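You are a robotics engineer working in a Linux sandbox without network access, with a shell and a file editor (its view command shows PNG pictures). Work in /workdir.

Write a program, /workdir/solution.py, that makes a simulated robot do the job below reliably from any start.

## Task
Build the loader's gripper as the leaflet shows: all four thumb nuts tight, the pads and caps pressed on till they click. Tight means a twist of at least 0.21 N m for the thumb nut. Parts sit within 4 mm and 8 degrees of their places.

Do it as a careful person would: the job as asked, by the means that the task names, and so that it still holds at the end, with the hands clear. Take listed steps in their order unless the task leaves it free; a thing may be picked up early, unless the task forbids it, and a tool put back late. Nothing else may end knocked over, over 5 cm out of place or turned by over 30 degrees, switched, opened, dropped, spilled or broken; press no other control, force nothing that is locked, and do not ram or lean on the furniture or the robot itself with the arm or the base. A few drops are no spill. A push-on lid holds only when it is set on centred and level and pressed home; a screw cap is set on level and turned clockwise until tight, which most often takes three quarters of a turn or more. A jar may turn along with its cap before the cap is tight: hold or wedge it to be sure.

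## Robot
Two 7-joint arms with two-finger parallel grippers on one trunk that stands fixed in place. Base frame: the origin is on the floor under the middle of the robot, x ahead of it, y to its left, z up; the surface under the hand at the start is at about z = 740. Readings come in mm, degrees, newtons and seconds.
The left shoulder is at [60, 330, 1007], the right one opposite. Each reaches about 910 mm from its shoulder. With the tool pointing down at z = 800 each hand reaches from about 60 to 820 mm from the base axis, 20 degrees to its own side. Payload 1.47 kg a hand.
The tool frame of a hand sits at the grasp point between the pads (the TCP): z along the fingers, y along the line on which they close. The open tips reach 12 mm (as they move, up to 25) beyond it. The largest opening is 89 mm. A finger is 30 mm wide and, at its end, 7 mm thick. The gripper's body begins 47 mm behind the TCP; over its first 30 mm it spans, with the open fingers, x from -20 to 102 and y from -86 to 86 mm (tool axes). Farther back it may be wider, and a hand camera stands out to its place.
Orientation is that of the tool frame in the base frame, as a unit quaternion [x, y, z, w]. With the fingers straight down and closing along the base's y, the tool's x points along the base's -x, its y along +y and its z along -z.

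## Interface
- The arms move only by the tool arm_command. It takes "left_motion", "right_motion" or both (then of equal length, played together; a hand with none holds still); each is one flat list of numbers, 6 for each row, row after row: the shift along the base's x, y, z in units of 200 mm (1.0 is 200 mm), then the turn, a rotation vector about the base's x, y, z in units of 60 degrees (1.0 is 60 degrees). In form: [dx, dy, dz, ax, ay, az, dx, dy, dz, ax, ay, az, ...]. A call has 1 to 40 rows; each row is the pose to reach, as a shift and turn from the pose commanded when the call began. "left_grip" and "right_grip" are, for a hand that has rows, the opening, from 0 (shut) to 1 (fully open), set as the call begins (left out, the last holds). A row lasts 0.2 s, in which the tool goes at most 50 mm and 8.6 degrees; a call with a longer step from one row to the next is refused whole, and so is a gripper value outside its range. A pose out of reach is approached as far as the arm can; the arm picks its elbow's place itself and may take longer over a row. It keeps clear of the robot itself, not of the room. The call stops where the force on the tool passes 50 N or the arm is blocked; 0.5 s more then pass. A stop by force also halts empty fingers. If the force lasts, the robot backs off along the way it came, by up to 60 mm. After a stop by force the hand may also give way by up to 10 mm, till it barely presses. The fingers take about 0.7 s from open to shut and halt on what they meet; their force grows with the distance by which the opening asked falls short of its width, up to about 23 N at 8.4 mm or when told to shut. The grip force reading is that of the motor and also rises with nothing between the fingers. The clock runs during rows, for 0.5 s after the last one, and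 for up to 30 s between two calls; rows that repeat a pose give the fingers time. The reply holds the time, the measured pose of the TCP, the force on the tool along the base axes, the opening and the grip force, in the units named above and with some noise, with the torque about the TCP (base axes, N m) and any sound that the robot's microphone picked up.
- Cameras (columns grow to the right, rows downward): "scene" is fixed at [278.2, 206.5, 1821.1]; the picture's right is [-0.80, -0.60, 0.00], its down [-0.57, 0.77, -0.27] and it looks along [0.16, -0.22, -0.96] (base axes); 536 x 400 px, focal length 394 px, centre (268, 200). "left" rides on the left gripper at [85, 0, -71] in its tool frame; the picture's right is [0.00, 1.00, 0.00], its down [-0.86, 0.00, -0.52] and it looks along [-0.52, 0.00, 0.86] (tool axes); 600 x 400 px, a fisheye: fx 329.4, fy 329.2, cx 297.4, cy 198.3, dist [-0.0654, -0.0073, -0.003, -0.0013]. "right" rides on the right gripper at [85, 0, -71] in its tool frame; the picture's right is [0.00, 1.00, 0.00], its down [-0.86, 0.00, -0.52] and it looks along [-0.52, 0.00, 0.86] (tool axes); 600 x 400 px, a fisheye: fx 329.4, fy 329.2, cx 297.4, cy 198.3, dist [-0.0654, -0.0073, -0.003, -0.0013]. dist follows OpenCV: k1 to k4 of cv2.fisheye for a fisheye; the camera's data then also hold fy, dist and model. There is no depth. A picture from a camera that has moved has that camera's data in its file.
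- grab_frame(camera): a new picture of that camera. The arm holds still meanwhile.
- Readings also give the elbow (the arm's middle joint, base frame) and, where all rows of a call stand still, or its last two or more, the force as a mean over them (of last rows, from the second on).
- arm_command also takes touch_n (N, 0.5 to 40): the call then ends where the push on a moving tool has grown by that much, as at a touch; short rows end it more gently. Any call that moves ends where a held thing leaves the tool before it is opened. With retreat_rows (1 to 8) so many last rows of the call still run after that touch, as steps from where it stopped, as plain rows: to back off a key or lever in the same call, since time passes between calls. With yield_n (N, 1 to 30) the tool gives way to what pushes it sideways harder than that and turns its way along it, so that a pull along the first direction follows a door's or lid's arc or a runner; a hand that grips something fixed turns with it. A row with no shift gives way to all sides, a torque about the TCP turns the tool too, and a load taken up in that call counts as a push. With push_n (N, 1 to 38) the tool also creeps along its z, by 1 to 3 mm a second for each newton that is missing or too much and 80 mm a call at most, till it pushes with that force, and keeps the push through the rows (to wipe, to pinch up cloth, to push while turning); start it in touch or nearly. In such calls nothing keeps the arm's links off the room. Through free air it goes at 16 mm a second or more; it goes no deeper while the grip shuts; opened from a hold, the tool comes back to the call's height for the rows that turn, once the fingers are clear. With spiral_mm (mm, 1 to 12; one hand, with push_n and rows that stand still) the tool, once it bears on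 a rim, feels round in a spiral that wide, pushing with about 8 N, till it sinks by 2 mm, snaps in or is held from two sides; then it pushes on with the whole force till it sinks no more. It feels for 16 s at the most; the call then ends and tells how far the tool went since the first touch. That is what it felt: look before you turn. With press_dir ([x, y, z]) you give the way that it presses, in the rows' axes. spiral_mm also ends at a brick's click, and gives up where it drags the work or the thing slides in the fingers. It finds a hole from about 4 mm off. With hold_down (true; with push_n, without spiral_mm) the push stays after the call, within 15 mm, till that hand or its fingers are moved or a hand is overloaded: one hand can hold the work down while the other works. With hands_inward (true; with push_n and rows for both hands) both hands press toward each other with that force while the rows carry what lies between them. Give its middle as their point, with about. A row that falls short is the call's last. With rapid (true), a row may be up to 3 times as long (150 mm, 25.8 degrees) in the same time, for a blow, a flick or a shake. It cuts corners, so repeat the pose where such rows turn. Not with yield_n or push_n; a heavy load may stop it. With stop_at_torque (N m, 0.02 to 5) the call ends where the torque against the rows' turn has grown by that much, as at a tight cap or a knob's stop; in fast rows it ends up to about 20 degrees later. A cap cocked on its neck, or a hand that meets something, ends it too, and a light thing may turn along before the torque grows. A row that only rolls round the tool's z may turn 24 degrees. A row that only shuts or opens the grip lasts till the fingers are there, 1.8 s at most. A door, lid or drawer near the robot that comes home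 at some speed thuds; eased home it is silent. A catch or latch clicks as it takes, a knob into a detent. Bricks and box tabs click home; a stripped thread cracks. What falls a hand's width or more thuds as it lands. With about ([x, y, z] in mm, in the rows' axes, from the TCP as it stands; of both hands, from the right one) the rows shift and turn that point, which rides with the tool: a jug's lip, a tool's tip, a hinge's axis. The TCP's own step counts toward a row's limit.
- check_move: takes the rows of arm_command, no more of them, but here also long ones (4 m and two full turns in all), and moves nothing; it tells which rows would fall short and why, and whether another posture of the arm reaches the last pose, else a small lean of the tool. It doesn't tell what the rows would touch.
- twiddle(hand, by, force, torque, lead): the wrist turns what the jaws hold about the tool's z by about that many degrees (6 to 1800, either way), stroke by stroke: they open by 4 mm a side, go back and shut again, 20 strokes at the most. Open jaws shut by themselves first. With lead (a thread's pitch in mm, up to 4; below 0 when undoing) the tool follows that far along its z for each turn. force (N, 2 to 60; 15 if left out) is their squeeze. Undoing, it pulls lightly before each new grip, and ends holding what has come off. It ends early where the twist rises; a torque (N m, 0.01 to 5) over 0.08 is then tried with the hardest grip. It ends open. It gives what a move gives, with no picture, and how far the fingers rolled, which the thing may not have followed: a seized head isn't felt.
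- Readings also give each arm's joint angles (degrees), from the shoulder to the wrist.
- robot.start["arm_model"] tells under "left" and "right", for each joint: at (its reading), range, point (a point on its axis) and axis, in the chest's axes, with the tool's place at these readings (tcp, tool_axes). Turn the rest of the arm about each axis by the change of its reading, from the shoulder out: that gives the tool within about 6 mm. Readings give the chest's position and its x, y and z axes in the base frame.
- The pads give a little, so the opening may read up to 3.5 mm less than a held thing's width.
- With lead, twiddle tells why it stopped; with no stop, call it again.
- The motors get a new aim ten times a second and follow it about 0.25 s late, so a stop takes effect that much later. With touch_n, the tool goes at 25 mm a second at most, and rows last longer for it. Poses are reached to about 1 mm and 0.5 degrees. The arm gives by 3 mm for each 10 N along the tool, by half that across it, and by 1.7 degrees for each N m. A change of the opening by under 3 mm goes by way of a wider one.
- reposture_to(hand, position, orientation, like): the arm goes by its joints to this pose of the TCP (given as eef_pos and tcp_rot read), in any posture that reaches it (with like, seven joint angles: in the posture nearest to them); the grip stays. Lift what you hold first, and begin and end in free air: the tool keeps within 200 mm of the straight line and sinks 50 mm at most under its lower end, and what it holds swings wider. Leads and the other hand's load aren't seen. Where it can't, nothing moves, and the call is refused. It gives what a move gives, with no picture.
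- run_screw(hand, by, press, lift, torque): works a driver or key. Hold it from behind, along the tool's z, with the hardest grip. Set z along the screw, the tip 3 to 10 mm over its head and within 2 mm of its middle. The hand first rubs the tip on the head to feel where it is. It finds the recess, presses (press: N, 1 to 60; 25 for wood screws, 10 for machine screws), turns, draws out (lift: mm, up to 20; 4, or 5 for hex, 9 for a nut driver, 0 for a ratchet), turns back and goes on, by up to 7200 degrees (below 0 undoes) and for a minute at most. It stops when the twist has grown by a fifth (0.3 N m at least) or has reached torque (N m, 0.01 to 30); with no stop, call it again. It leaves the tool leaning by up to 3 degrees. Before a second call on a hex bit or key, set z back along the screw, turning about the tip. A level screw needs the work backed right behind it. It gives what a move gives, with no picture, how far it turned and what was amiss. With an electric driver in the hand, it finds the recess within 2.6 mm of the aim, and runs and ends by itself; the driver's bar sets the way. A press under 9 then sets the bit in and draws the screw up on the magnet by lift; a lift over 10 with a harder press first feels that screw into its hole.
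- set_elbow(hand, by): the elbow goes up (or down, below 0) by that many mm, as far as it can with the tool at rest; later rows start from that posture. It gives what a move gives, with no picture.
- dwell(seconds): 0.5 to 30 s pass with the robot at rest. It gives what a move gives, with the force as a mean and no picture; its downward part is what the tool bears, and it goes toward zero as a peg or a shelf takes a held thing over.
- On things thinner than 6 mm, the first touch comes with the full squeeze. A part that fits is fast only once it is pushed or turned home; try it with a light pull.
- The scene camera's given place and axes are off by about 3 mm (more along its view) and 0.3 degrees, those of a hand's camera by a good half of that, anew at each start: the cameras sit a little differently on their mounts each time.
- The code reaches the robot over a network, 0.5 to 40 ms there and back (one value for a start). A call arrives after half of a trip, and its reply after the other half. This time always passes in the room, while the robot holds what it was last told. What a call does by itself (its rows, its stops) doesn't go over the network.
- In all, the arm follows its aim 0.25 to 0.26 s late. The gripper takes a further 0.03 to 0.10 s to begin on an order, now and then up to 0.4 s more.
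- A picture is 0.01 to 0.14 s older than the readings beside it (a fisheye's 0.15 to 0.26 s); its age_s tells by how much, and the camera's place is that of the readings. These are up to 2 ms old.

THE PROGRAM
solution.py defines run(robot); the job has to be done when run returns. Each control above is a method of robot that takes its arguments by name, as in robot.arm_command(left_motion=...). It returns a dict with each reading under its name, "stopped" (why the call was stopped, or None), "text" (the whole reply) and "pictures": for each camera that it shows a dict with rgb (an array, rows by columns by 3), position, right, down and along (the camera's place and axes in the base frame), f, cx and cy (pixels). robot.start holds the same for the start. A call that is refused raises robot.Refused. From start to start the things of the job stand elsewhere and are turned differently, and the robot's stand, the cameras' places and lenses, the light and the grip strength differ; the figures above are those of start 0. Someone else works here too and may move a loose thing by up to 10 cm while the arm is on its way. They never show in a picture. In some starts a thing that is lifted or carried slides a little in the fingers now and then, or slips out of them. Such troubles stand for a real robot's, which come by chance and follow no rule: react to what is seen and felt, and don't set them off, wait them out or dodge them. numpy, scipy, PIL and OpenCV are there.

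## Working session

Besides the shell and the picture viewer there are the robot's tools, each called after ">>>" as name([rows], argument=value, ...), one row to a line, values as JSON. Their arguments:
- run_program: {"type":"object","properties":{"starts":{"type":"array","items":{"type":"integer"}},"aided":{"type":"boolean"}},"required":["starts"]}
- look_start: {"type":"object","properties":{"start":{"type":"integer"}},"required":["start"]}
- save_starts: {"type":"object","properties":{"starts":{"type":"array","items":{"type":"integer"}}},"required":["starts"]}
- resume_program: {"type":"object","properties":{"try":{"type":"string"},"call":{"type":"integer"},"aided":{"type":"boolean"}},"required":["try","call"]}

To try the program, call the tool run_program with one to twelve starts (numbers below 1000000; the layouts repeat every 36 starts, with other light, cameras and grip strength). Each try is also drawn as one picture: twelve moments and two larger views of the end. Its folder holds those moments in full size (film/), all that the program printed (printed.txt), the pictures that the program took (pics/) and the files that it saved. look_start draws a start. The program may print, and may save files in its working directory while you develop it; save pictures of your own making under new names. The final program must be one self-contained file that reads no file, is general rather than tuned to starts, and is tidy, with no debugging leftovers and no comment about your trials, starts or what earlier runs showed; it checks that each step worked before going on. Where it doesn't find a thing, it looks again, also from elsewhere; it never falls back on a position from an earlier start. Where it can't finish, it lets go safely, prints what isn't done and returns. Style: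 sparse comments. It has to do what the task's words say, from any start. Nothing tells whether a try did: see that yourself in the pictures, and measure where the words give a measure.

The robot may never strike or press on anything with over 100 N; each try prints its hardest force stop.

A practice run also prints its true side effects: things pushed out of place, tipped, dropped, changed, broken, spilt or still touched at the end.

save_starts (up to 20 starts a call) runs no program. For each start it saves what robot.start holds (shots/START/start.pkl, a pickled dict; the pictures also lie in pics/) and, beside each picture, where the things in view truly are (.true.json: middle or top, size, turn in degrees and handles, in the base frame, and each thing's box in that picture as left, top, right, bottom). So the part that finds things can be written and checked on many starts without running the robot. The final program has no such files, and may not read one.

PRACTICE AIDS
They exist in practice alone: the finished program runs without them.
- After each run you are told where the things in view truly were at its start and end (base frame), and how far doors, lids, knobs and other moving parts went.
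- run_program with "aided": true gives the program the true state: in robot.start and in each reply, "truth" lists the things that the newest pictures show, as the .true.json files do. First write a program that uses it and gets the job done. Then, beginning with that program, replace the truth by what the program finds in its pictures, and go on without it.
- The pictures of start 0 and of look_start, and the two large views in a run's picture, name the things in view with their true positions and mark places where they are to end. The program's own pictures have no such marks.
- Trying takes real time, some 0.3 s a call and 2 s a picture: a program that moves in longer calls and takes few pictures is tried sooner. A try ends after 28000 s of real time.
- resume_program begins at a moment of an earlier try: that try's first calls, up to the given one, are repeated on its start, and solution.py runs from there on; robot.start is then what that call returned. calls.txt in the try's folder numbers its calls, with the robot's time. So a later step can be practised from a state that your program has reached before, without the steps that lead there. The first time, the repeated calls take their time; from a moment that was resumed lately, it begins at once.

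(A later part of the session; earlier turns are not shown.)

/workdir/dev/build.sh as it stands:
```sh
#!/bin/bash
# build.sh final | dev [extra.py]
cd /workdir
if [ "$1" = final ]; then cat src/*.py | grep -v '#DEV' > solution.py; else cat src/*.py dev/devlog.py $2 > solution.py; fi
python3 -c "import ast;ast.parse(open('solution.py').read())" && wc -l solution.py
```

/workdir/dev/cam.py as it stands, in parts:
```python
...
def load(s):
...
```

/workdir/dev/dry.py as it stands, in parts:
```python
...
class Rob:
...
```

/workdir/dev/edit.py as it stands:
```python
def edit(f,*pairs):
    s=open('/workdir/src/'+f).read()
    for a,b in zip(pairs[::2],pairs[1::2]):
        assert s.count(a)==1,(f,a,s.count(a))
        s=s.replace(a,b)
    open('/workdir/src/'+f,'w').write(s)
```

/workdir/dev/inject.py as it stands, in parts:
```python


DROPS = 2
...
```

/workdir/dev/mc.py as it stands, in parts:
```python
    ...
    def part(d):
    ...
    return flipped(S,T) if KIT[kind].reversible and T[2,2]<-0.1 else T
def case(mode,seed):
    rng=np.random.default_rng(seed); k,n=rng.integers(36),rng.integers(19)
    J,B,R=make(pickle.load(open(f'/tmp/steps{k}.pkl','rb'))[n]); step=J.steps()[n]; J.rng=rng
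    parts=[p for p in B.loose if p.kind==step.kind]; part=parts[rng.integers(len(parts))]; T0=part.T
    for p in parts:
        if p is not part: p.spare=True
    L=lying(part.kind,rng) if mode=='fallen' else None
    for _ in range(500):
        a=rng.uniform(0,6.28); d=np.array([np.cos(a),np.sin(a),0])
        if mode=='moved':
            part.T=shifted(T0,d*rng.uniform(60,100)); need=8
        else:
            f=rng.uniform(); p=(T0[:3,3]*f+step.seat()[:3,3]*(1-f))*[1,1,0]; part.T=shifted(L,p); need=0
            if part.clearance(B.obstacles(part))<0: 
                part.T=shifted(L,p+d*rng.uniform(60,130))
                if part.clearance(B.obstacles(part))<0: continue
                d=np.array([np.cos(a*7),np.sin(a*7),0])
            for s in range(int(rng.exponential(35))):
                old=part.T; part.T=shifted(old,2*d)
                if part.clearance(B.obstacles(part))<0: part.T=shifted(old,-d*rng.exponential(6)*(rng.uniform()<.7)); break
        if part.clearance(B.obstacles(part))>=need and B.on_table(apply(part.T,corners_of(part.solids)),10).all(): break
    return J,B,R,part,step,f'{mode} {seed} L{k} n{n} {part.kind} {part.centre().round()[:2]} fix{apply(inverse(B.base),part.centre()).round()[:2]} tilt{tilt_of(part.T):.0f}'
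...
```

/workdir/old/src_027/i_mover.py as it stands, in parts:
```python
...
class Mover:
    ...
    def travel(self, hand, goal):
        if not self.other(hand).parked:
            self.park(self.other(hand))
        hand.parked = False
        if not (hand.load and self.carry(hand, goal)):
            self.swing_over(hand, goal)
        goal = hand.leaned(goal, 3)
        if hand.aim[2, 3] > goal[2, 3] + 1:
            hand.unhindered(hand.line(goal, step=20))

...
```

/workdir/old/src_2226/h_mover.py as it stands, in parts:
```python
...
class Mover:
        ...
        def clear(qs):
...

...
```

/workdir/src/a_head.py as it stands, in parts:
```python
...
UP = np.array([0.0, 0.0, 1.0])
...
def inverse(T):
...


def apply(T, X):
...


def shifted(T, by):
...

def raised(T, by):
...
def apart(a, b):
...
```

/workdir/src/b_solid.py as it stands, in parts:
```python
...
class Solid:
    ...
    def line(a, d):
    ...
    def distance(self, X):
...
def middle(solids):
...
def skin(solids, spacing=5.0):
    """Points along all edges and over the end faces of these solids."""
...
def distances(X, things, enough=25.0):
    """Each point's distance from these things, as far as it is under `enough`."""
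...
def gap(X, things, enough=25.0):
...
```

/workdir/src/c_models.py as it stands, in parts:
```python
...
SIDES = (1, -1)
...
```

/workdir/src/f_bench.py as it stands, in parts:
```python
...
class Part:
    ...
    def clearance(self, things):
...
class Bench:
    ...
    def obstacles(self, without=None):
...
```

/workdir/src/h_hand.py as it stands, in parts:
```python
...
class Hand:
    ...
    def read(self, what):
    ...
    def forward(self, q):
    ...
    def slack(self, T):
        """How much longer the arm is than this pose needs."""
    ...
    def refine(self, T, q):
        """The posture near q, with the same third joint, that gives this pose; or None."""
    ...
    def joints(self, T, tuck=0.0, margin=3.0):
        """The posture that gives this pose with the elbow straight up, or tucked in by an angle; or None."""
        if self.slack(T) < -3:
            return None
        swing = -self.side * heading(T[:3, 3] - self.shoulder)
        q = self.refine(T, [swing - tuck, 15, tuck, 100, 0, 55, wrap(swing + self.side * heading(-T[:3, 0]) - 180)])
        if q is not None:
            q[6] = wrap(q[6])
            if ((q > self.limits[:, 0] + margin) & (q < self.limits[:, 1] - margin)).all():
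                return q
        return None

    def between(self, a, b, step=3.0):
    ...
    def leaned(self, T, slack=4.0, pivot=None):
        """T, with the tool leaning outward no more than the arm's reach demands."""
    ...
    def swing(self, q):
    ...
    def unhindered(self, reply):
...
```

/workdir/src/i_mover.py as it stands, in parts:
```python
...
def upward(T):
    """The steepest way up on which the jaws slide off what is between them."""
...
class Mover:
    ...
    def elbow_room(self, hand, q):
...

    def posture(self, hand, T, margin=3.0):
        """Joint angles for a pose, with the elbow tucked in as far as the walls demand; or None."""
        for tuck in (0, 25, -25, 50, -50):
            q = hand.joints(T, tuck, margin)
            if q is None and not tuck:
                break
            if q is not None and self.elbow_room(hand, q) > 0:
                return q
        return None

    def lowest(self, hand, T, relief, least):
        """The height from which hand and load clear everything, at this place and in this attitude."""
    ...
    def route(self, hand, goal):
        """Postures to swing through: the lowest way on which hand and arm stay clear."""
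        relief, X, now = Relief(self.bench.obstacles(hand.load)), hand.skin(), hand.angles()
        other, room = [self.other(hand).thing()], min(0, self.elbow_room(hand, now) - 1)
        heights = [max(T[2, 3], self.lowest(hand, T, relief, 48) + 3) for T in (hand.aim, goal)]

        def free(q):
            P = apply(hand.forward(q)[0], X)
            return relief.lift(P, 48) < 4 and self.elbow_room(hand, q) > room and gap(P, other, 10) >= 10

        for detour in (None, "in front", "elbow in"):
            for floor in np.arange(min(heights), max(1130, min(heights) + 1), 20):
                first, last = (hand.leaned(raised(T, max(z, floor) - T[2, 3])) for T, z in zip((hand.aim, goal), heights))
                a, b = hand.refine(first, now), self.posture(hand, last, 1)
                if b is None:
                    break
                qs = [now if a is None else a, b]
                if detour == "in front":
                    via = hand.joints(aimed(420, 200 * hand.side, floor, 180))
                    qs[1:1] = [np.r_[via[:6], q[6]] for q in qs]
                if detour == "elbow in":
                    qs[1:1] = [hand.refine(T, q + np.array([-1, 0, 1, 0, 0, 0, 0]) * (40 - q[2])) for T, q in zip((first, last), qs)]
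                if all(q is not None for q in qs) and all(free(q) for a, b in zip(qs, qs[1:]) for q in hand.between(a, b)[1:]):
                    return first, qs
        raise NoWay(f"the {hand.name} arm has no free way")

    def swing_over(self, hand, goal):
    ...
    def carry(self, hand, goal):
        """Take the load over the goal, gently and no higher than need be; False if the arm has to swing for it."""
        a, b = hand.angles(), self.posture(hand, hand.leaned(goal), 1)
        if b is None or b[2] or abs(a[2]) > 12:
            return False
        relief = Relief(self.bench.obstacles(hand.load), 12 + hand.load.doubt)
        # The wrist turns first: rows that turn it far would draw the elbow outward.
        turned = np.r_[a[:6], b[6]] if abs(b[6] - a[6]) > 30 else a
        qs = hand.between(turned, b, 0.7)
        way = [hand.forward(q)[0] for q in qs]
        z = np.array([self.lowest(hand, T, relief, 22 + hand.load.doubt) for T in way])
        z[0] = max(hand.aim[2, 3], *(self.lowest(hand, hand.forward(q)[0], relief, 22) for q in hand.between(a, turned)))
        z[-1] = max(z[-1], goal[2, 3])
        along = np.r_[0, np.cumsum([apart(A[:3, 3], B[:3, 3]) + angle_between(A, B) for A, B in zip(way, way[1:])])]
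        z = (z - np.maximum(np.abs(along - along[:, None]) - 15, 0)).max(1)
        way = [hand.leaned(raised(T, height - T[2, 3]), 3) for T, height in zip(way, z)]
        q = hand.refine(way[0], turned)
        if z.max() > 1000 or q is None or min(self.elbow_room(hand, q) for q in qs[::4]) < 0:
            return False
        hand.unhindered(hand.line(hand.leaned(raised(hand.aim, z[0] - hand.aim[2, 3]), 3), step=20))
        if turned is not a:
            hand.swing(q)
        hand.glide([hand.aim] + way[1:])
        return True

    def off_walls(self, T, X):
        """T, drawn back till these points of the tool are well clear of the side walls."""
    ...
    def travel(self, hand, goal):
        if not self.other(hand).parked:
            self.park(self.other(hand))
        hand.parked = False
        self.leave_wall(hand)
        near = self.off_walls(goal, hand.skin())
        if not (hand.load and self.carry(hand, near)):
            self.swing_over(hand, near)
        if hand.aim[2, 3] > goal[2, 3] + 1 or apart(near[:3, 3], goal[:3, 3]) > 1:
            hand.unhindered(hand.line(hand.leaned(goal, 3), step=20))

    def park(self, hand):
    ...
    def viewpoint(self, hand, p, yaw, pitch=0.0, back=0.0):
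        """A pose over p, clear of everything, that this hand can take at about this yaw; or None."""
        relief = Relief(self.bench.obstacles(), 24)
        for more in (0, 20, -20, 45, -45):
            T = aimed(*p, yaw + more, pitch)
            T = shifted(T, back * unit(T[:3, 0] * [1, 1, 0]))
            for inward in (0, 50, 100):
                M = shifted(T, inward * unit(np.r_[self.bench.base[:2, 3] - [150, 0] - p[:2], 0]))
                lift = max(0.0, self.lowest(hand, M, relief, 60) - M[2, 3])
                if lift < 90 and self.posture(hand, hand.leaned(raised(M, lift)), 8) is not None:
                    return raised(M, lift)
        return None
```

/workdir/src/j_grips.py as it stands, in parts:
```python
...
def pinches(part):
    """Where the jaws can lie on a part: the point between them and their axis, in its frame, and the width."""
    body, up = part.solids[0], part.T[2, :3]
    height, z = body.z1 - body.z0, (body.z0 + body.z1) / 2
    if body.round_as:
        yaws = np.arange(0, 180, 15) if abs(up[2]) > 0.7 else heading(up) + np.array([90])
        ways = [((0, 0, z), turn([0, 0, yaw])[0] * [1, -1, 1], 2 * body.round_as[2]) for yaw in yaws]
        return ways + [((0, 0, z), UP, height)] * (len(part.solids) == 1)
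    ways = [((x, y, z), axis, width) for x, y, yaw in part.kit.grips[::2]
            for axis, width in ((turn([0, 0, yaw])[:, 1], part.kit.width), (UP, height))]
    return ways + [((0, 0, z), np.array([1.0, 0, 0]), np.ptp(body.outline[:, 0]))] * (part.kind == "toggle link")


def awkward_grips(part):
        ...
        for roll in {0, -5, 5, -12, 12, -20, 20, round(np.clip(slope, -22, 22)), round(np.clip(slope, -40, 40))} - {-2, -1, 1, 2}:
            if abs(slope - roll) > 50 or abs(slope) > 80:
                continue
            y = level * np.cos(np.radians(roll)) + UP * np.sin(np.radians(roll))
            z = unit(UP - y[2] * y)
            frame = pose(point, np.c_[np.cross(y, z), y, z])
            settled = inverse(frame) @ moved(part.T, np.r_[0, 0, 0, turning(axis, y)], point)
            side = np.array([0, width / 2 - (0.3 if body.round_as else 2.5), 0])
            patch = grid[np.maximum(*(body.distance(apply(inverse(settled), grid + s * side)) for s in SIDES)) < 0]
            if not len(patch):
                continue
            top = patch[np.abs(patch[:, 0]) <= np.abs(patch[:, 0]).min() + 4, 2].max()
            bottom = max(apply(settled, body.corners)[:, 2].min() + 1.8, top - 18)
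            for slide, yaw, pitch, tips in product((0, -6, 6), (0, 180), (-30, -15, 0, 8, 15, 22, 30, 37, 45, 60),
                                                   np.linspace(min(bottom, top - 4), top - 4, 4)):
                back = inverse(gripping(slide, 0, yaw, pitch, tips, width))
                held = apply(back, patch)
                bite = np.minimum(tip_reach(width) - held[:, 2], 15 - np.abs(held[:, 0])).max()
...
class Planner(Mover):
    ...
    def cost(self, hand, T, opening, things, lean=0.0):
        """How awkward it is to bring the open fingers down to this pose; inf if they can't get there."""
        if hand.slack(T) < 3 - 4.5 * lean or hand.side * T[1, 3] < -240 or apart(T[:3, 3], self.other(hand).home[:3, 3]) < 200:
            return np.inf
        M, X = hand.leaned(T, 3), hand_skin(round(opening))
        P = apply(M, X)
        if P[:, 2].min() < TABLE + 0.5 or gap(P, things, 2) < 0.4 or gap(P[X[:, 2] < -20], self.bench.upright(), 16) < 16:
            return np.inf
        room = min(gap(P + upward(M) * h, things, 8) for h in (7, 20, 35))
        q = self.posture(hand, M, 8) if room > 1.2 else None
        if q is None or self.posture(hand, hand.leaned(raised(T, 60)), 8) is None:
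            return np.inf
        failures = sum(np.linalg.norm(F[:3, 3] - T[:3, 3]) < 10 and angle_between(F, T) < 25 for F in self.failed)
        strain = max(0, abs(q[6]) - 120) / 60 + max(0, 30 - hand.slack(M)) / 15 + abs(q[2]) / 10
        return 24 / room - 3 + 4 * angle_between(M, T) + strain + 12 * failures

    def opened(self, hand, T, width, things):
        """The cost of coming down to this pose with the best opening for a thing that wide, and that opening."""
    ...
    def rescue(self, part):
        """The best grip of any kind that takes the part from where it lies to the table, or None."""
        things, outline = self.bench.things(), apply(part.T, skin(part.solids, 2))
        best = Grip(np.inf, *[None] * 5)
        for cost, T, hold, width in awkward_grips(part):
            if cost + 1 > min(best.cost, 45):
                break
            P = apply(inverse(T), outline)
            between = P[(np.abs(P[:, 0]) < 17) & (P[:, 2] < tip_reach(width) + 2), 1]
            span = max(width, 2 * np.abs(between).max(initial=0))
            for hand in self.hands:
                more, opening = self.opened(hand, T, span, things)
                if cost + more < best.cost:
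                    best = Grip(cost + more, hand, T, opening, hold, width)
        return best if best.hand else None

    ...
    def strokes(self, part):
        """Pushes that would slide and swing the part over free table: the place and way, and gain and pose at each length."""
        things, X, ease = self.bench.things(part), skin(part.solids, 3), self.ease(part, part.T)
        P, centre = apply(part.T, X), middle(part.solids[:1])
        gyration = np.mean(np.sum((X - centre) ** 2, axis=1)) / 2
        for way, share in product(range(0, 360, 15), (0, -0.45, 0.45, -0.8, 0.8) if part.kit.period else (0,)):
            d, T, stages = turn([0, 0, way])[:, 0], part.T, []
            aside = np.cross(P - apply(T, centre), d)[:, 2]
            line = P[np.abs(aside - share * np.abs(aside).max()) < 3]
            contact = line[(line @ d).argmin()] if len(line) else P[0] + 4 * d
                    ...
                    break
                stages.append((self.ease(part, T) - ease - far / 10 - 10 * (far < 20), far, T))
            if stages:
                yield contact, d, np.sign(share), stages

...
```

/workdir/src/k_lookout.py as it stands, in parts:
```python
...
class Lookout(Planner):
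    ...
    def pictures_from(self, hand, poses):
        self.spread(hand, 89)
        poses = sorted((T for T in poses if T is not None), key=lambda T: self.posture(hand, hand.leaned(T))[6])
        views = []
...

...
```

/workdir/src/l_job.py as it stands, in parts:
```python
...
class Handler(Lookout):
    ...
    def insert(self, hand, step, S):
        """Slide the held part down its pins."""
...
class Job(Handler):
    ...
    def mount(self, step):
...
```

```bash
cd /workdir/dev; python3 - <<'E'
s=open('mc.py').read()
s=s.replace("part.clearance(B.obstacles(part))","clear(part,B)")
s=s.replace("def case(","def clear(part,B): return gap(apply(part.T,skin(part.solids,2))+UP,B.obstacles(part))\ndef case(")
open('mc.py','w').write(s)
E
export OMP_NUM_THREADS=1 OPENBLAS_NUM_THREADS=1; (python3 mc.py fallen $(seq 0 2 399) > /tmp/f1.txt 2>&1 &); (python3 mc.py fallen $(seq 1 2 399) > /tmp/f0.txt 2>&1 &) ; sleep 570; cat /tmp/f[01].txt | cut -d' ' -f1 | sort | uniq -c; cat /tmp/f[01].txt | grep "^FAIL\|^CRASH\|HIGH\|SHORT\|ELBOW\|shove" | cut -c1-500
```

```text
      1 FAIL
    119 easy
    253 ok
ok fallen 19 L21 n7 finger lever [440. -96.] fix[ 21. -85.] tilt90 4s ['finger lever cost 9', 'SHORT l [537. 245. 849.] slack 371 [  19.    8.    0.  133.  123.   -4. -204.]', 'SHORT l [530. 261. 829.] slack 383 [  12.   10.    0.  132.  154.   -0. -239.]', 'SHORT l [521. 279. 812.] slack 395 [   8.   10.    0.  135.  162.    5. -249.]', 'SHORT l [507. 301. 811.] slack 414 [   5.    7.    0.  141.  164.   11. -251.]', 'SHORT l [490. 322. 808.] slack 432 [   1.    4.    0.  147.  165.   16. -252.
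ok fallen 31 L19 n17 jaw pad [ 490. -197.] fix[ 222. -135.] tilt90 10s ['jaw pad:l0deg [707.  43.]->[465.  25.]', 'jaw pad cost 8', 'SHORT r [ 503. -223.  809.] slack 399 [  14.   10.    0.  135.  180.    3. -177.]', 'SHORT r [ 498. -246.  807.] slack 416 [  11.    7.    0.  142.  185.   13. -181.]', 'SHORT r [ 490. -270.  805.] slack 428 [   8.    4.    0.  149.  188.   23. -183.]', 'SHORT r [ 477. -295.  803.] slack 436 [   6.    2.    0.  156.  190.   34. -184.]', 'SHORT r [ 477. -295.  795.]
ok fallen 119 L15 n18 jaw pad [ 484. -322.] fix[297. -91.] tilt90 3s ['jaw pad cost 8', 'SHORT r [ 472. -331.  805.] slack 448 [  -1.    1.    0.  154.  172.   24. -175.]', 'SHORT r [ 458. -345.  803.] slack 452 [  -3.   -1.    0.  161.  175.   35. -178.]', 'SHORT r [ 457. -345.  795.] slack 447 [  -3.    1.    0.  161.  176.   37. -178.]', 'SHORT r [ 457. -345.  768.] slack 428 [  -3.    8.    0.  160.  176.   43. -179.]', 'SHORT r [ 457. -345.  781.] slack 438 [  -3.    4.    0.  160.  176.   
ok fallen 213 L6 n12 cover plate [ 861. -381.] fix[406. 236.] tilt0 5s ['shove cover plate r 35mm [ 861. -381.]->[ 841. -365.] 10/19deg', 'cover plate:r30deg [ 841. -365.]->[ 705. -375.]']
ok fallen 217 L26 n16 port cap [456.  38.] fix[ -14. -169.] tilt180 6s ['port cap cost 21', 'SHORT l [443. 384. 768.] slack 439 [ -12.    7.    0.  162.  165.   44. -177.]', 'SHORT l [443. 384. 781.] slack 449 [ -12.    3.    0.  162.  165.   41. -175.]', 'port cap:l0deg [456.  38.]->[454. 384.]']
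ok fallen 379 L24 n11 spacer sleeve [429.  -1.] fix[-24. -96.] tilt90 3s ['spacer sleeve cost 11', 'SHORT l [437.  -1. 883.] slack 328 [ 43.   1.   0. 141.  47.  11. 181.]', 'spacer sleeve:l30deg [424.   6.]->[604. 339.]']
ok fallen 18 L32 n7 finger lever [610. 148.] fix[-223.  -15.] tilt90 3s ['SHORT l [670. 268. 811.] slack 234 None', 'finger lever:l0deg [553. 172.]->[694. 305.]']
ok fallen 22 L27 n6 finger lever [ 614. -113.] fix[38. 90.] tilt90 5s ['SHORT l [557. 137. 867.] slack 343 [  21.   13.    0.  122.  180.    0. -176.]', 'SHORT l [548. 162. 867.] slack 364 [  18.    9.    0.  128.  185.    4. -181.]', 'SHORT l [539. 182. 852.] slack 378 [  17.    8.    0.  133.  186.    9. -182.]', 'SHORT l [532. 198. 832.] slack 386 [  16.    8.    0.  137.  187.   15. -182.]', 'SHORT l [521. 218. 821.] slack 398 [  14.    7.    0.  142.  188.   20. -183.]', 'SHORT l [508. 241.
ok fallen 80 L32 n13 thumb nut [ 581. -304.] fix[229. -44.] tilt74 2s ['SHORT r [ 626. -346.  817.] slack 278 None', 'thumb nut:r15deg [ 563. -305.]->[ 584. -355.]']
ok fallen 88 L18 n3 thumb nut [757.  31.] fix[-56.  82.] tilt90 7s ['shove thumb nut l 25mm [753.  48.]->[760.  64.] 11/0deg', 'shove thumb nut l 25mm [760.  64.]->[742.  81.] 31/0deg', 'thumb nut cost 36', 'thumb nut:l25deg [742.  81.]->[687. 390.]']
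ok fallen 92 L16 n11 spacer sleeve [424. 127.] fix[-102. -101.] tilt90 3s ['spacer sleeve cost 11', 'SHORT l [423. 137. 875.] slack 354 [  38.   -8.    0.  146.  -47.   39. -179.]', 'SHORT l [435. 157. 878.] slack 344 [  35.   -7.    0.  145.  -45.   42. -178.]', 'SHORT l [444. 178. 878.] slack 335 [  33.   -6.    0.  143.  -43.   44. -176.]', 'spacer sleeve:l30deg [432. 131.]->[428. 388.]']
ok fallen 114 L5 n13 thumb nut [ 603. -374.] fix[299. -23.] tilt74 2s ['SHORT r [ 542. -355.  809.] slack 380 [  -4.   10.    0.  147.  174.   37. -177.]', 'SHORT r [ 542. -355.  801.] slack 376 [  -4.   12.    0.  147.  174.   38. -178.]', 'SHORT r [ 542. -355.  774.] slack 361 [  -4.   17.    0.  146.  174.   43. -178.]', 'SHORT r [ 542. -355.  787.] slack 368 [  -4.   15.    0.  147.  174.   41. -178.]', 'SHORT r [ 542. -355.  800.] slack 376 [  -4.   12.    0.  147.  174.   38. -178.]', 'SHO
ok fallen 120 L11 n16 port cap [495. 101.] fix[-126.  -80.] tilt90 9s ['shove port cap l 135mm [498.  88.]->[499. 217.] 11/0deg', 'port cap cost 13', 'port cap:l60deg [499. 217.]->[506. 332.]']
ok fallen 166 L33 n13 thumb nut [ 595. -304.] fix[329. -31.] tilt74 2s ['SHORT r [ 592. -263.  824.] slack 339 [   7.   17.    0.  127.  180.   12. -179.]', 'SHORT r [ 583. -278.  811.] slack 345 [   6.   16.    0.  134.  184.   23. -182.]', 'SHORT r [ 572. -295.  809.] slack 353 [   5.   15.    0.  141.  188.   35. -184.]', 'SHORT r [ 572. -295.  801.] slack 350 [   5.   16.    0.  140.  187.   36. -183.]', 'SHORT r [ 571. -295.  774.] slack 336 [   5.   21.    0.  140.  187.   40. -183.]', 'SH
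FAIL fallen 236 L19 n15 port cap [635. 236.] fix[-211.   10.] tilt90 69s ["TROUBLE the port cap can't be reached where it lies", "the port cap can't be fitted: the port cap can't be reached where it lies"]
ok fallen 260 L34 n17 jaw pad [ 601. -241.] fix[216.  76.] tilt90 3s ['jaw pad cost 8', 'SHORT r [ 592. -353.  808.] slack 332 [  -3.   20.    0.  122. -176.    5.  176.]', 'SHORT r [ 576. -350.  806.] slack 352 [  -2.   16.    0.  131. -181.   16.  180.]', 'SHORT r [ 558. -345.  803.] slack 368 [  -2.   13.    0.  140. -184.   29.  182.]', 'SHORT r [ 558. -345.  795.] slack 364 [  -2.   15.    0.  140. -183.   30.  182.]', 'SHORT r [ 558. -345.  768.] slack 350 [  -2.   20.    0.  140. -183.   
ok fallen 280 L13 n18 jaw pad [ 339. -399.] fix[ 324. -186.] tilt90 4s ['jaw pad cost 17', 'SHORT r [ 365. -417.  767.] slack 269 [   5.   43.  -50.  126.   60.   98. -178.]', 'SHORT r [ 365. -417.  780.] slack 272 [   5.   40.  -50.  127.   58.   98. -177.]', 'jaw pad:r19deg [ 349. -404.]->[ 365. -398.]']
ok fallen 306 L29 n1 air cylinder [676. 250.] fix[-325.   51.] tilt90 12s ['air cylinder cost 9', 'TROUBLE the left arm has no free way', 'air cylinder cost 11', 'air cylinder cost 12', 'air cylinder cost 14', 'ELBOW -3', 'ELBOW -11', 'air cylinder:l55deg [683. 227.]->[667. 378.]']
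```

```bash
cd /workdir/dev; python3 - <<'E'
from edit import edit
import pickle
print(pickle.load(open('layouts/3.pkl','rb'))['hands'][0]['limits'].tolist())
edit('j_grips.py','''        return ways + [((0, 0, z), UP, height)] * (len(part.solids) == 1)
''','''        return ways + [(middle(part.solids), UP, 2 * middle(part.solids)[2])]
''','''            patch = grid[np.maximum(*(body.distance(apply(inverse(settled), grid + s * side)) for s in SIDES)) < 0]
''','''            solids = part.solids if body.round_as else [body]
            patch = grid[np.maximum(*(distances(grid + s * side, [(solids, settled)], 1) for s in SIDES)) < 0]
''','''            for hand in self.hands:
                more, opening = self.opened(hand, T, span, things)
''','''            for hand in self.hands if span < 84 else ():
                more, opening = self.opened(hand, T, span, things)
''','''        strain = max(0, abs(q[6]) - 120) / 60 + max(0, 30 - hand.slack(M)) / 15 + abs(q[2]) / 10
''','''        strain = max(0, abs(q[6]) - 120) / 60 + max(0, 20 - q[5]) / 4 + max(0, 30 - hand.slack(M)) / 15 + abs(q[2]) / 10
''','''        for way, share in product(range(0, 360, 15), (0, -0.45, 0.45, -0.8, 0.8) if part.kit.period else (0,)):
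''','''        lines = [(0, 0)] + [(s * share, s) for s in SIDES for share in ((0, 0.45, 0.8) if part.kit.period else (0,))]
        for way, (share, side) in product(range(0, 360, 15), lines):
''','''- far / 10 - 10 * (far < 20), far, T))''','''- far / 10 - 10 * (far < 20) - 5 * bool(side and not share), far, T))''',
'yield contact, d, np.sign(share), stages','yield contact, d, side, stages')
edit('h_hand.py','''            if ((q > self.limits[:, 0] + margin) & (q < self.limits[:, 1] - margin)).all():
                return q
        return None
''','''            if self.within(q, margin):
                return q
        return None

    def within(self, q, margin):
        return ((q > self.limits[:, 0] + margin) & (q < self.limits[:, 1] - margin)).all()

    def follow(self, way, q):
        """The postures along a chain of poses; none if the wrist would pass its dead point or a joint its limit."""
        qs = []
        for T in way:
            q = self.refine(T, q)
            if q is None or abs(q[5]) < 8 or not self.within(q, 0):
                return []
            qs.append(q)
        return qs
''')
edit('i_mover.py','''        q = hand.refine(way[0], turned)
        if z.max() > 1000 or q is None or min(self.elbow_room(hand, q) for q in qs[::4]) < 0:
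            return False
''','''        qs = hand.follow(way[::3] + way[-1:], turned)
        if z.max() > 1000 or min((self.elbow_room(hand, q) for q in qs), default=-1) < 0:
            return False
''','''        if turned is not a:
            hand.swing(q)
''','''        if turned is not a:
            hand.swing(qs[0])
''')
E
cat /tmp/f[01].txt | cut -d' ' -f1 | sort | uniq -c; cat /tmp/f[01].txt | grep "^FAIL\|^CRASH" | cut -c1-300
export OMP_NUM_THREADS=1 OPENBLAS_NUM_THREADS=1; (python3 mc.py moved 141 295 > /tmp/a.txt; python3 mc.py fallen 19 31 119 217 379 18 22 80 88 92 114 >> /tmp/a.txt &) ; python3 mc.py fallen 120 166 236 260 280 306 | cut -c1-420; sleep 20; cut -c1-420 /tmp/a.txt
```

```text
[[-175.0, 175.0], [-116.0, 118.0], [-175.0, 175.0], [-3.0, 181.0], [-175.0, 175.0], [-95.0, 178.0], [-175.0, 175.0]]
      1 FAIL
    121 easy
    263 ok
FAIL fallen 236 L19 n15 port cap [635. 236.] fix[-211.   10.] tilt90 69s ["TROUBLE the port cap can't be reached where it lies", "the port cap can't be fitted: the port cap can't be reached where it lies"]
ok fallen 120 L11 n16 port cap [495. 101.] fix[-126.  -80.] tilt90 3s ['port cap cost 19', 'port cap:l0deg [498.  88.]->[482. 324.]']
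ok fallen 166 L33 n13 thumb nut [ 595. -304.] fix[329. -31.] tilt74 3s ['thumb nut:r15deg [ 606. -317.]->[ 586. -295.]']
ok fallen 236 L19 n15 port cap [635. 236.] fix[-211.   10.] tilt90 28s ['shove port cap l 65mm [627. 226.]->[638. 225.] 3/0deg', 'shove port cap l 65mm [638. 225.]->[642. 224.] 1/0deg', 'shove port cap l 85mm [642. 224.]->[622. 233.] 85/0deg', 'port cap cost 29', 'port cap:l60deg [622. 233.]->[617. 384.]']
ok fallen 260 L34 n17 jaw pad [ 601. -241.] fix[216.  76.] tilt90 3s ['jaw pad cost 8', 'jaw pad:r15deg [ 598. -230.]->[ 575. -342.]']
ok fallen 280 L13 n18 jaw pad [ 339. -399.] fix[ 324. -186.] tilt90 5s ['jaw pad cost 17', 'jaw pad:r0deg [ 349. -404.]->[ 375. -401.]']
ok fallen 306 L29 n1 air cylinder [676. 250.] fix[-325.   51.] tilt90 11s ['air cylinder cost 9', 'TROUBLE the left arm has no free way', 'air cylinder cost 11', 'air cylinder cost 12', 'air cylinder cost 14', 'ELBOW -3', 'ELBOW -11', 'air cylinder:l55deg [683. 227.]->[667. 378.]']
ok moved 141 L14 n13 thumb nut [ 916. -278.] fix[253. 241.] tilt0 6s ['thumb nut cost 9', 'thumb nut:r37deg [ 916. -278.]->[ 696. -345.]']
ok moved 295 L6 n2 thumb nut [ 760. -472.] fix[497. 135.] tilt0 2s ['ELBOW -6', 'ELBOW -9', 'ELBOW -12', 'thumb nut:r0deg [ 760. -472.]->[465.  65.]']
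ok fallen 19 L21 n7 finger lever [440. -96.] fix[ 21. -85.] tilt90 4s ['finger lever cost 9', 'finger lever:l8deg [ 436. -157.]->[539. 310.]']
ok fallen 31 L19 n17 jaw pad [ 490. -197.] fix[ 222. -135.] tilt90 11s ['jaw pad:l0deg [707.  43.]->[465.  25.]', 'jaw pad cost 8', 'jaw pad:r15deg [ 492. -208.]->[ 495. -299.]']
ok fallen 119 L15 n18 jaw pad [ 484. -322.] fix[297. -91.] tilt90 3s ['jaw pad cost 8', 'jaw pad:r15deg [ 482. -333.]->[ 475. -349.]']
ok fallen 217 L26 n16 port cap [456.  38.] fix[ -14. -169.] tilt180 6s ['port cap cost 21', 'port cap:l0deg [456.  38.]->[456. 389.]']
ok fallen 379 L24 n11 spacer sleeve [429.  -1.] fix[-24. -96.] tilt90 3s ['spacer sleeve cost 11', 'spacer sleeve:r30deg [424.   6.]->[ 459. -423.]']
ok fallen 18 L32 n7 finger lever [610. 148.] fix[-223.  -15.] tilt90 4s ['finger lever:l0deg [553. 172.]->[725. 307.]']
ok fallen 22 L27 n6 finger lever [ 614. -113.] fix[38. 90.] tilt90 5s ['finger lever:l30deg [ 629. -114.]->[516. 335.]']
ok fallen 80 L32 n13 thumb nut [ 581. -304.] fix[229. -44.] tilt74 3s ['thumb nut:r15deg [ 563. -305.]->[ 584. -355.]']
ok fallen 88 L18 n3 thumb nut [757.  31.] fix[-56.  82.] tilt90 5s ['thumb nut cost 23', 'thumb nut:r23deg [753.  48.]->[527. -25.]']
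ok fallen 92 L16 n11 spacer sleeve [424. 127.] fix[-102. -101.] tilt90 3s ['spacer sleeve cost 11', 'spacer sleeve:l30deg [432. 131.]->[428. 388.]']
ok fallen 114 L5 n13 thumb nut [ 603. -374.] fix[299. -23.] tilt74 3s ['thumb nut:r15deg [ 612. -388.]->[ 556. -355.]']
```

```bash
cd /workdir/dev; ps aux | grep "mc.py" | cut -c1-130; tail -n2 /tmp/f0.txt /tmp/f1.txt | cut -c1-300; cat > /tmp/elb.py <<'E'
import sys; sys.path.insert(0,'/workdir/dev')
from mc import *
import dry
J,B,R,part,step,tag=case(sys.argv[1],int(sys.argv[2])); print(tag)
choose=J.choose; J.choose=lambda parts,seat: choose([p for p in parts if not hasattr(p,'spare')] or parts,seat)
old=Rob.set
def st(s,h,q,w=None):
    r=old(s,h,q,w); print([f.name for f in traceback.extract_stack()[-8:-3] if f.name not in('rows','by','unhindered')],h.name[0],h.forward(q)[0][:3,3].round(),np.round(q),round(J.elbow_room(h,q))); return r
Rob.set=st
J.mount(step)
E
export OMP_NUM_THREADS=1; python3 /tmp/elb.py moved 295 | head -22 | cut -c1-200;  python3 /tmp/elb.py fallen 306 | head -22 | cut -c1-200
```

```text
agent     2850  0.0  0.0   4320  2648 ?        S    13:31   0:00 grep mc.py
==> /tmp/f0.txt <==
easy fallen 397 L32 n8 toggle link [508. -30.] fix[ -45. -116.] tilt0
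ok fallen 399 L34 n12 cover plate [ 575. -349.] fix[324.  49.] tilt90 3s ['cover plate:r0deg [ 579. -347.]->[ 398. -383.]']

==> /tmp/f1.txt <==
ok fallen 396 L22 n7 finger lever [ 398. -129.] fix[  54. -127.] tilt90 5s ['finger lever:r30deg [ 402. -143.]->[ 715. -406.]']
ok fallen 398 L32 n15 port cap [705.  62.] fix[-138.   80.] tilt0 8s ['port cap:l0deg [705.  62.]->[464. -75.]']
moved 295 L6 n2 thumb nut [ 760. -472.] fix[497. 135.] tilt0
['attempt', 'pick', 'spread', 'grip'] r [ 300. -330. 1060.] [  0. -48.   0. 140.  -0.  88.  -0.] 36
['pick', 'travel', 'park', 'swing_over', 'swing'] l [ 300.  330. 1060.] [ -0. -48.   0. 140.   0.  88.  -0.] 36
['attempt', 'pick', 'travel', 'swing_over', 'swing'] r [ 760. -459.  906.] [ -10.   59.    0.   38.    0.   81. -100.] 0
['pick', 'travel', 'line'] r [ 760. -472.  846.] [ -11.   65.    0.   37.    0.   79. -101.] -12
['close_on', 'close_on', 'line'] r [ 760. -472.  830.] [ -11.   65.    0.   39.    0.   76. -101.] -12
['close_on', 'close_on', 'line'] r [ 760. -472.  788.] [ -11.   66.    0.   43.    0.   71. -101.] -12
['pick', 'close_on', 'close_on', 'grip'] r [ 760. -472.  788.] [ -11.   66.    0.   43.    0.   71. -101.] -12
['leave_wall', 'disengage', 'line'] r [ 760. -472.  813.] [ -11.   65.    0.   41.    0.   74. -101.] -12
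['leave_wall', 'disengage', 'line'] r [ 760. -459.  813.] [ -10.   64.    0.   44.    0.   72. -100.] -1
['travel', 'swing_over', 'line'] r [ 760. -459.  879.] [ -10.   61.    0.   39.    0.   79. -100.] 0
['set_down', 'set_down', 'travel', 'swing_over', 'swing'] r [465.  65. 879.] [ 44.  23.   0. 101.  -0.  56. -46.] 36
['set_down', 'travel', 'line'] r [465.  65. 803.] [ 44.  30.   0. 105.  -0.  45. -46.] 36
['set_down', 'sink', 'line'] r [465.  65. 788.] [ 44.  31.   0. 105.  -0.  44. -46.] 36
['set_down', 'set_down', 'let_go', 'grip'] r [465.  65. 788.] [ 44.  31.   0. 105.  -0.  44. -46.] 36
['set_down', 'let_go', 'line'] r [465.  65. 828.] [ 44.  27.   0. 104.  -0.  49. -46.] 36
['attempt', 'pick', 'spread', 'grip'] l [ 300.  330. 1060.] [ -0. -48.   0. 140.   0.  88.  -0.] 36
['pick', 'travel', 'park', 'swing_over', 'swing'] r [ 300. -330. 1060.] [  0. -48.   0. 140.  -0.  88.  -0.] 36
['attempt', 'pick', 'travel', 'swing_over', 'swing'] l [465.  65. 846.] [  33.   12.    0.  123.    0.   45. -117.] 36
['close_on', 'close_on', 'line'] l [465.  65. 830.] [  33.   14.    0.  124.    0.   42. -117.] 36
['close_on', 'close_on', 'line'] l [465.  65. 788.] [  33.   19.    0.  125.    0.   36. -117.] 36
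['pick', 'close_on', 'close_on', 'grip'] l [465.  65. 788.] [  33.   19.    0.  125.    0.   36. -117.] 36
fallen 306 L29 n1 air cylinder [676. 250.] fix[-325.   51.] tilt90
['attempt', 'pick', 'spread', 'grip'] l [ 300.  330. 1060.] [  0. -48.  -0. 140.   0.  88.   0.] 25
['pick', 'travel', 'park', 'swing_over', 'swing'] r [ 300. -330. 1060.] [ -0. -48.   0. 140.   0.  88.  -0.] 36
['attempt', 'pick', 'travel', 'swing_over', 'swing'] l [702. 262. 900.] [ 10.  37. -25.  92.  77.  73. -77.] 11
['pick', 'travel', 'line'] l [702. 288. 860.] [  7.  42. -25.  90.  78.  74. -81.] -11
['close_on', 'close_on', 'line'] l [696. 282. 847.] [  8.  42. -25.  92.  79.  73. -83.] -2
['close_on', 'close_on', 'line'] l [679. 264. 813.] [ 10.  43. -25.  97.  83.  71. -87.] 20
['pick', 'close_on', 'close_on', 'grip'] l [679. 264. 813.] [ 10.  43. -25.  97.  83.  71. -87.] 20
['travel', 'swing_over', 'line'] l [679. 264. 917.] [ 10.  32. -25.  98.  75.  72. -77.] 10
['set_down', 'set_down', 'travel', 'swing_over', 'swing'] l [685. 348. 917.] [  8.  55.   0.  44. -24.  99. -52.] 36
['set_down', 'travel', 'line'] l [685. 348. 813.] [  7.  58.   0.  56. -24.  86. -47.] 36
['set_down', 'sink', 'line'] l [685. 348. 786.] [  7.  60.   0.  56. -24.  83. -46.] 36
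['set_down', 'set_down', 'let_go', 'grip'] l [685. 348. 786.] [  7.  60.   0.  56. -24.  83. -46.] 36
['set_down', 'let_go', 'line'] l [685. 348. 826.] [  7.  57.   0.  55. -23.  87. -48.] 36
['attempt', 'pick', 'spread', 'grip'] l [685. 348. 826.] [  7.  57.   0.  55. -23.  87. -48.] 36
['attempt', 'pick', 'travel', 'swing_over', 'swing'] l [672. 370. 837.] [ -4.  35.   0.  89.   0.  55. -64.] 12
['close_on', 'close_on', 'line'] l [672. 370. 821.] [ -4.  37.   0.  90.   0.  53. -64.] 12
['close_on', 'close_on', 'line'] l [672. 370. 779.] [ -4.  41.   0.  91.   0.  48. -64.] 11
['pick', 'close_on', 'close_on', 'grip'] l [672. 370. 779.] [ -4.  41.   0.  91.   0.  48. -64.] 11
['carry', 'carry', 'line'] l [672. 370. 801.] [ -4.  38.   0.  91.   0.  51. -64.] 12
['travel', 'carry', 'carry', 'glide'] l [625.  50. 867.] [ 26.  37.   0.  82.   0.  61. -64.] 36
['attempt', 'travel', 'line'] l [625.  50. 847.] [ 26.  38.   0.  83.   0.  59. -64.] 36
```

```bash
cd /workdir/dev; python3 - <<'E'
from edit import edit
edit('i_mover.py','''    def posture(self, hand, T, margin=3.0):
        """Joint angles for a pose, with the elbow tucked in as far as the walls demand; or None."""
        for tuck in (0, 25, -25, 50, -50):
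            q = hand.joints(T, tuck, margin)
            if q is None and not tuck:
                break
            if q is not None and self.elbow_room(hand, q) > 0:
                return q
        return None
''','''    def posture(self, hand, poses, margin=3.0):
        """Joint angles for the first pose, with the elbow tucked in as far as any of them demands; or None."""
        for tuck in (0, 25, -25, 50, -50):
            qs = [hand.joints(T, tuck, margin) for T in poses]
            if not tuck and any(q is None for q in qs):
                break
            if all(q is not None and self.elbow_room(hand, q) > 0 for q in qs):
                return qs[0]
        return None
''','''        heights = [max(T[2, 3], self.lowest(hand, T, relief, 48) + 3) for T in (hand.aim, goal)]
''','''        ends = hand.aim, self.off_walls(goal, X)
        heights = [max(T[2, 3], self.lowest(hand, T, relief, 48) + 3) for T in ends]
''','for T, z in zip((hand.aim, goal), heights))','for T, z in zip(ends, heights))',
'self.posture(hand, last, 1)','self.posture(hand, [last, hand.leaned(goal)], 1)',
'''self.posture(hand, hand.leaned(goal), 1)
''','''self.posture(hand, [hand.leaned(T) for T in (self.off_walls(goal, hand.skin()), goal)], 1)
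''','''        near = self.off_walls(goal, hand.skin())
        if not (hand.load and self.carry(hand, near)):
            self.swing_over(hand, near)
        if hand.aim[2, 3] > goal[2, 3] + 1 or apart(near[:3, 3], goal[:3, 3]) > 1:
            hand.unhindered(hand.line(hand.leaned(goal, 3), step=20))
''','''        if not (hand.load and self.carry(hand, goal)):
            self.swing_over(hand, goal)
        if hand.aim[2, 3] > goal[2, 3] + 1 or apart(hand.aim[:3, 3], goal[:3, 3]) > 3:
            hand.unhindered(hand.line(hand.leaned(goal, 3), step=20))
''','self.posture(hand, hand.leaned(raised(M, lift)), 8)','self.posture(hand, [hand.leaned(raised(M, lift))], 8)')
edit('j_grips.py','''        q = self.posture(hand, M, 8) if room > 1.2 else None
        if q is None or self.posture(hand, hand.leaned(raised(T, 60)), 8) is None:
''','''        q = self.posture(hand, [M, hand.leaned(shifted(T, 60 * upward(T)))], 8) if room > 1.2 else None
        if q is None:
''')
edit('k_lookout.py','self.posture(hand, hand.leaned(T))[6]','self.posture(hand, [hand.leaned(T)])[6]')
E
grep -n "posture(" ../src/*.py | cut -c1-150
export OMP_NUM_THREADS=1 OPENBLAS_NUM_THREADS=1; python3 mc.py moved 295 | cut -c1-400; python3 mc.py fallen 306 | cut -c1-400
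(python3 mc.py plain $(seq 0 2 35) > /tmp/p0.txt 2>&1 &); (python3 mc.py plain $(seq 1 2 35) > /tmp/p1.txt 2>&1 &) ; sleep 420; cat /tmp/p[01].txt | wc -l;  cat /tmp/p[01].txt | grep "FAIL\|TROUB\|HIGH\|SHORT\|ELBOW\|shove\|cost" | cut -c1-700
```

```text
../src/i_mover.py:23:    def posture(self, hand, poses, margin=3.0):
../src/i_mover.py:54:                a, b = hand.refine(first, now), self.posture(hand, [last, hand.leaned(goal)], 1)
../src/i_mover.py:77:        a, b = hand.angles(), self.posture(hand, [hand.leaned(T) for T in (self.off_walls(goal, hand.skin()), goal)], 1)
../src/i_mover.py:148:                if lift < 90 and self.posture(hand, [hand.leaned(raised(M, lift))], 8) is not None:
../src/j_grips.py:98:        q = self.posture(hand, [M, hand.leaned(shifted(T, 60 * upward(T)))], 8) if room > 1.2 else None
../src/k_lookout.py:58:        poses = sorted((T for T in poses if T is not None), key=lambda T: self.posture(hand, [hand.leaned(T)])[6])
ok moved 295 L6 n2 thumb nut [ 760. -472.] fix[497. 135.] tilt0 2s ['thumb nut:r0deg [ 760. -472.]->[465.  65.]']
ok fallen 306 L29 n1 air cylinder [676. 250.] fix[-325.   51.] tilt90 8s ['air cylinder cost 14', 'air cylinder:l37deg [683. 227.]->[693. 256.]']
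34
14 33s ['thumb nut:r0deg [ 710. -388.]->[515. 134.]', 'thumb nut:r0deg [ 684. -334.]->[515. 134.]', 'flanged bush:l15deg [796. 210.]->[724. 335.]', 'spacer sleeve:r8deg [ 780. -218.]->[ 696. -345.]', 'shove cover plate r 55mm [800. -33.]->[798. -73.] 16/24deg', 'cover plate cost 12', 'cover plate:r30deg [798. -73.]->[485.  14.]', 'thumb nut:r22deg [ 849. -278.]->[ 666. -306.]']
16 20s ['air cylinder cost 12']
18 32s ['thumb nut:r0deg [ 748. -474.]->[ 545. -105.]', 'thumb nut:r0deg [ 583. -272.]->[ 545. -105.]', 'flanged bush:l0deg [766. 221.]->[545. -25.]', 'flanged bush cost 11', 'flanged bush:l30deg [828.  31.]->[695. 255.]', 'toggle link:r15deg [ 787. -169.]->[ 515. -105.]', 'cover plate:r8deg [ 807. -363.]->[ 755. -385.]', 'thumb nut cost 15', 'thumb nut:l32deg [804. -12.]->[ 515. -105.]']
5 25s ['thumb nut:r0deg [ 683. -491.]->[495. -35.]', 'spacer sleeve:r30deg [ 853. -418.]->[ 706. -355.]', 'cover plate cost 9', 'cover plate:r5deg [ 802. -264.]->[ 436. -275.]']
19 32s ['thumb nut:r0deg [ 475. -445.]->[ 435. -135.]', 'toggle link cost 13', 'shove cover plate r 55mm [ 885. -289.]->[ 845. -270.] 20/35deg', 'cover plate:r30deg [ 845. -270.]->[ 615. -335.]', 'jaw pad:l0deg [707.  43.]->[465.  25.]']
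```

```bash
cd /workdir; cat /tmp/p[01].txt | wc -l; cat /tmp/p[01].txt | grep -c FAIL; rm -rf old/src_029; cp -r src old/src_029; echo "exec(open('/workdir/dev/inject.py').read())" > /tmp/inj.py; dev/build.sh dev /tmp/inj.py
export OMP_NUM_THREADS=1 OPENBLAS_NUM_THREADS=1; cd dev; (nice -n 19 python3 mc.py fallen $(seq 400 700) > /tmp/f2.txt 2>&1 &)
```

```text
35
0
2214 solution.py
```

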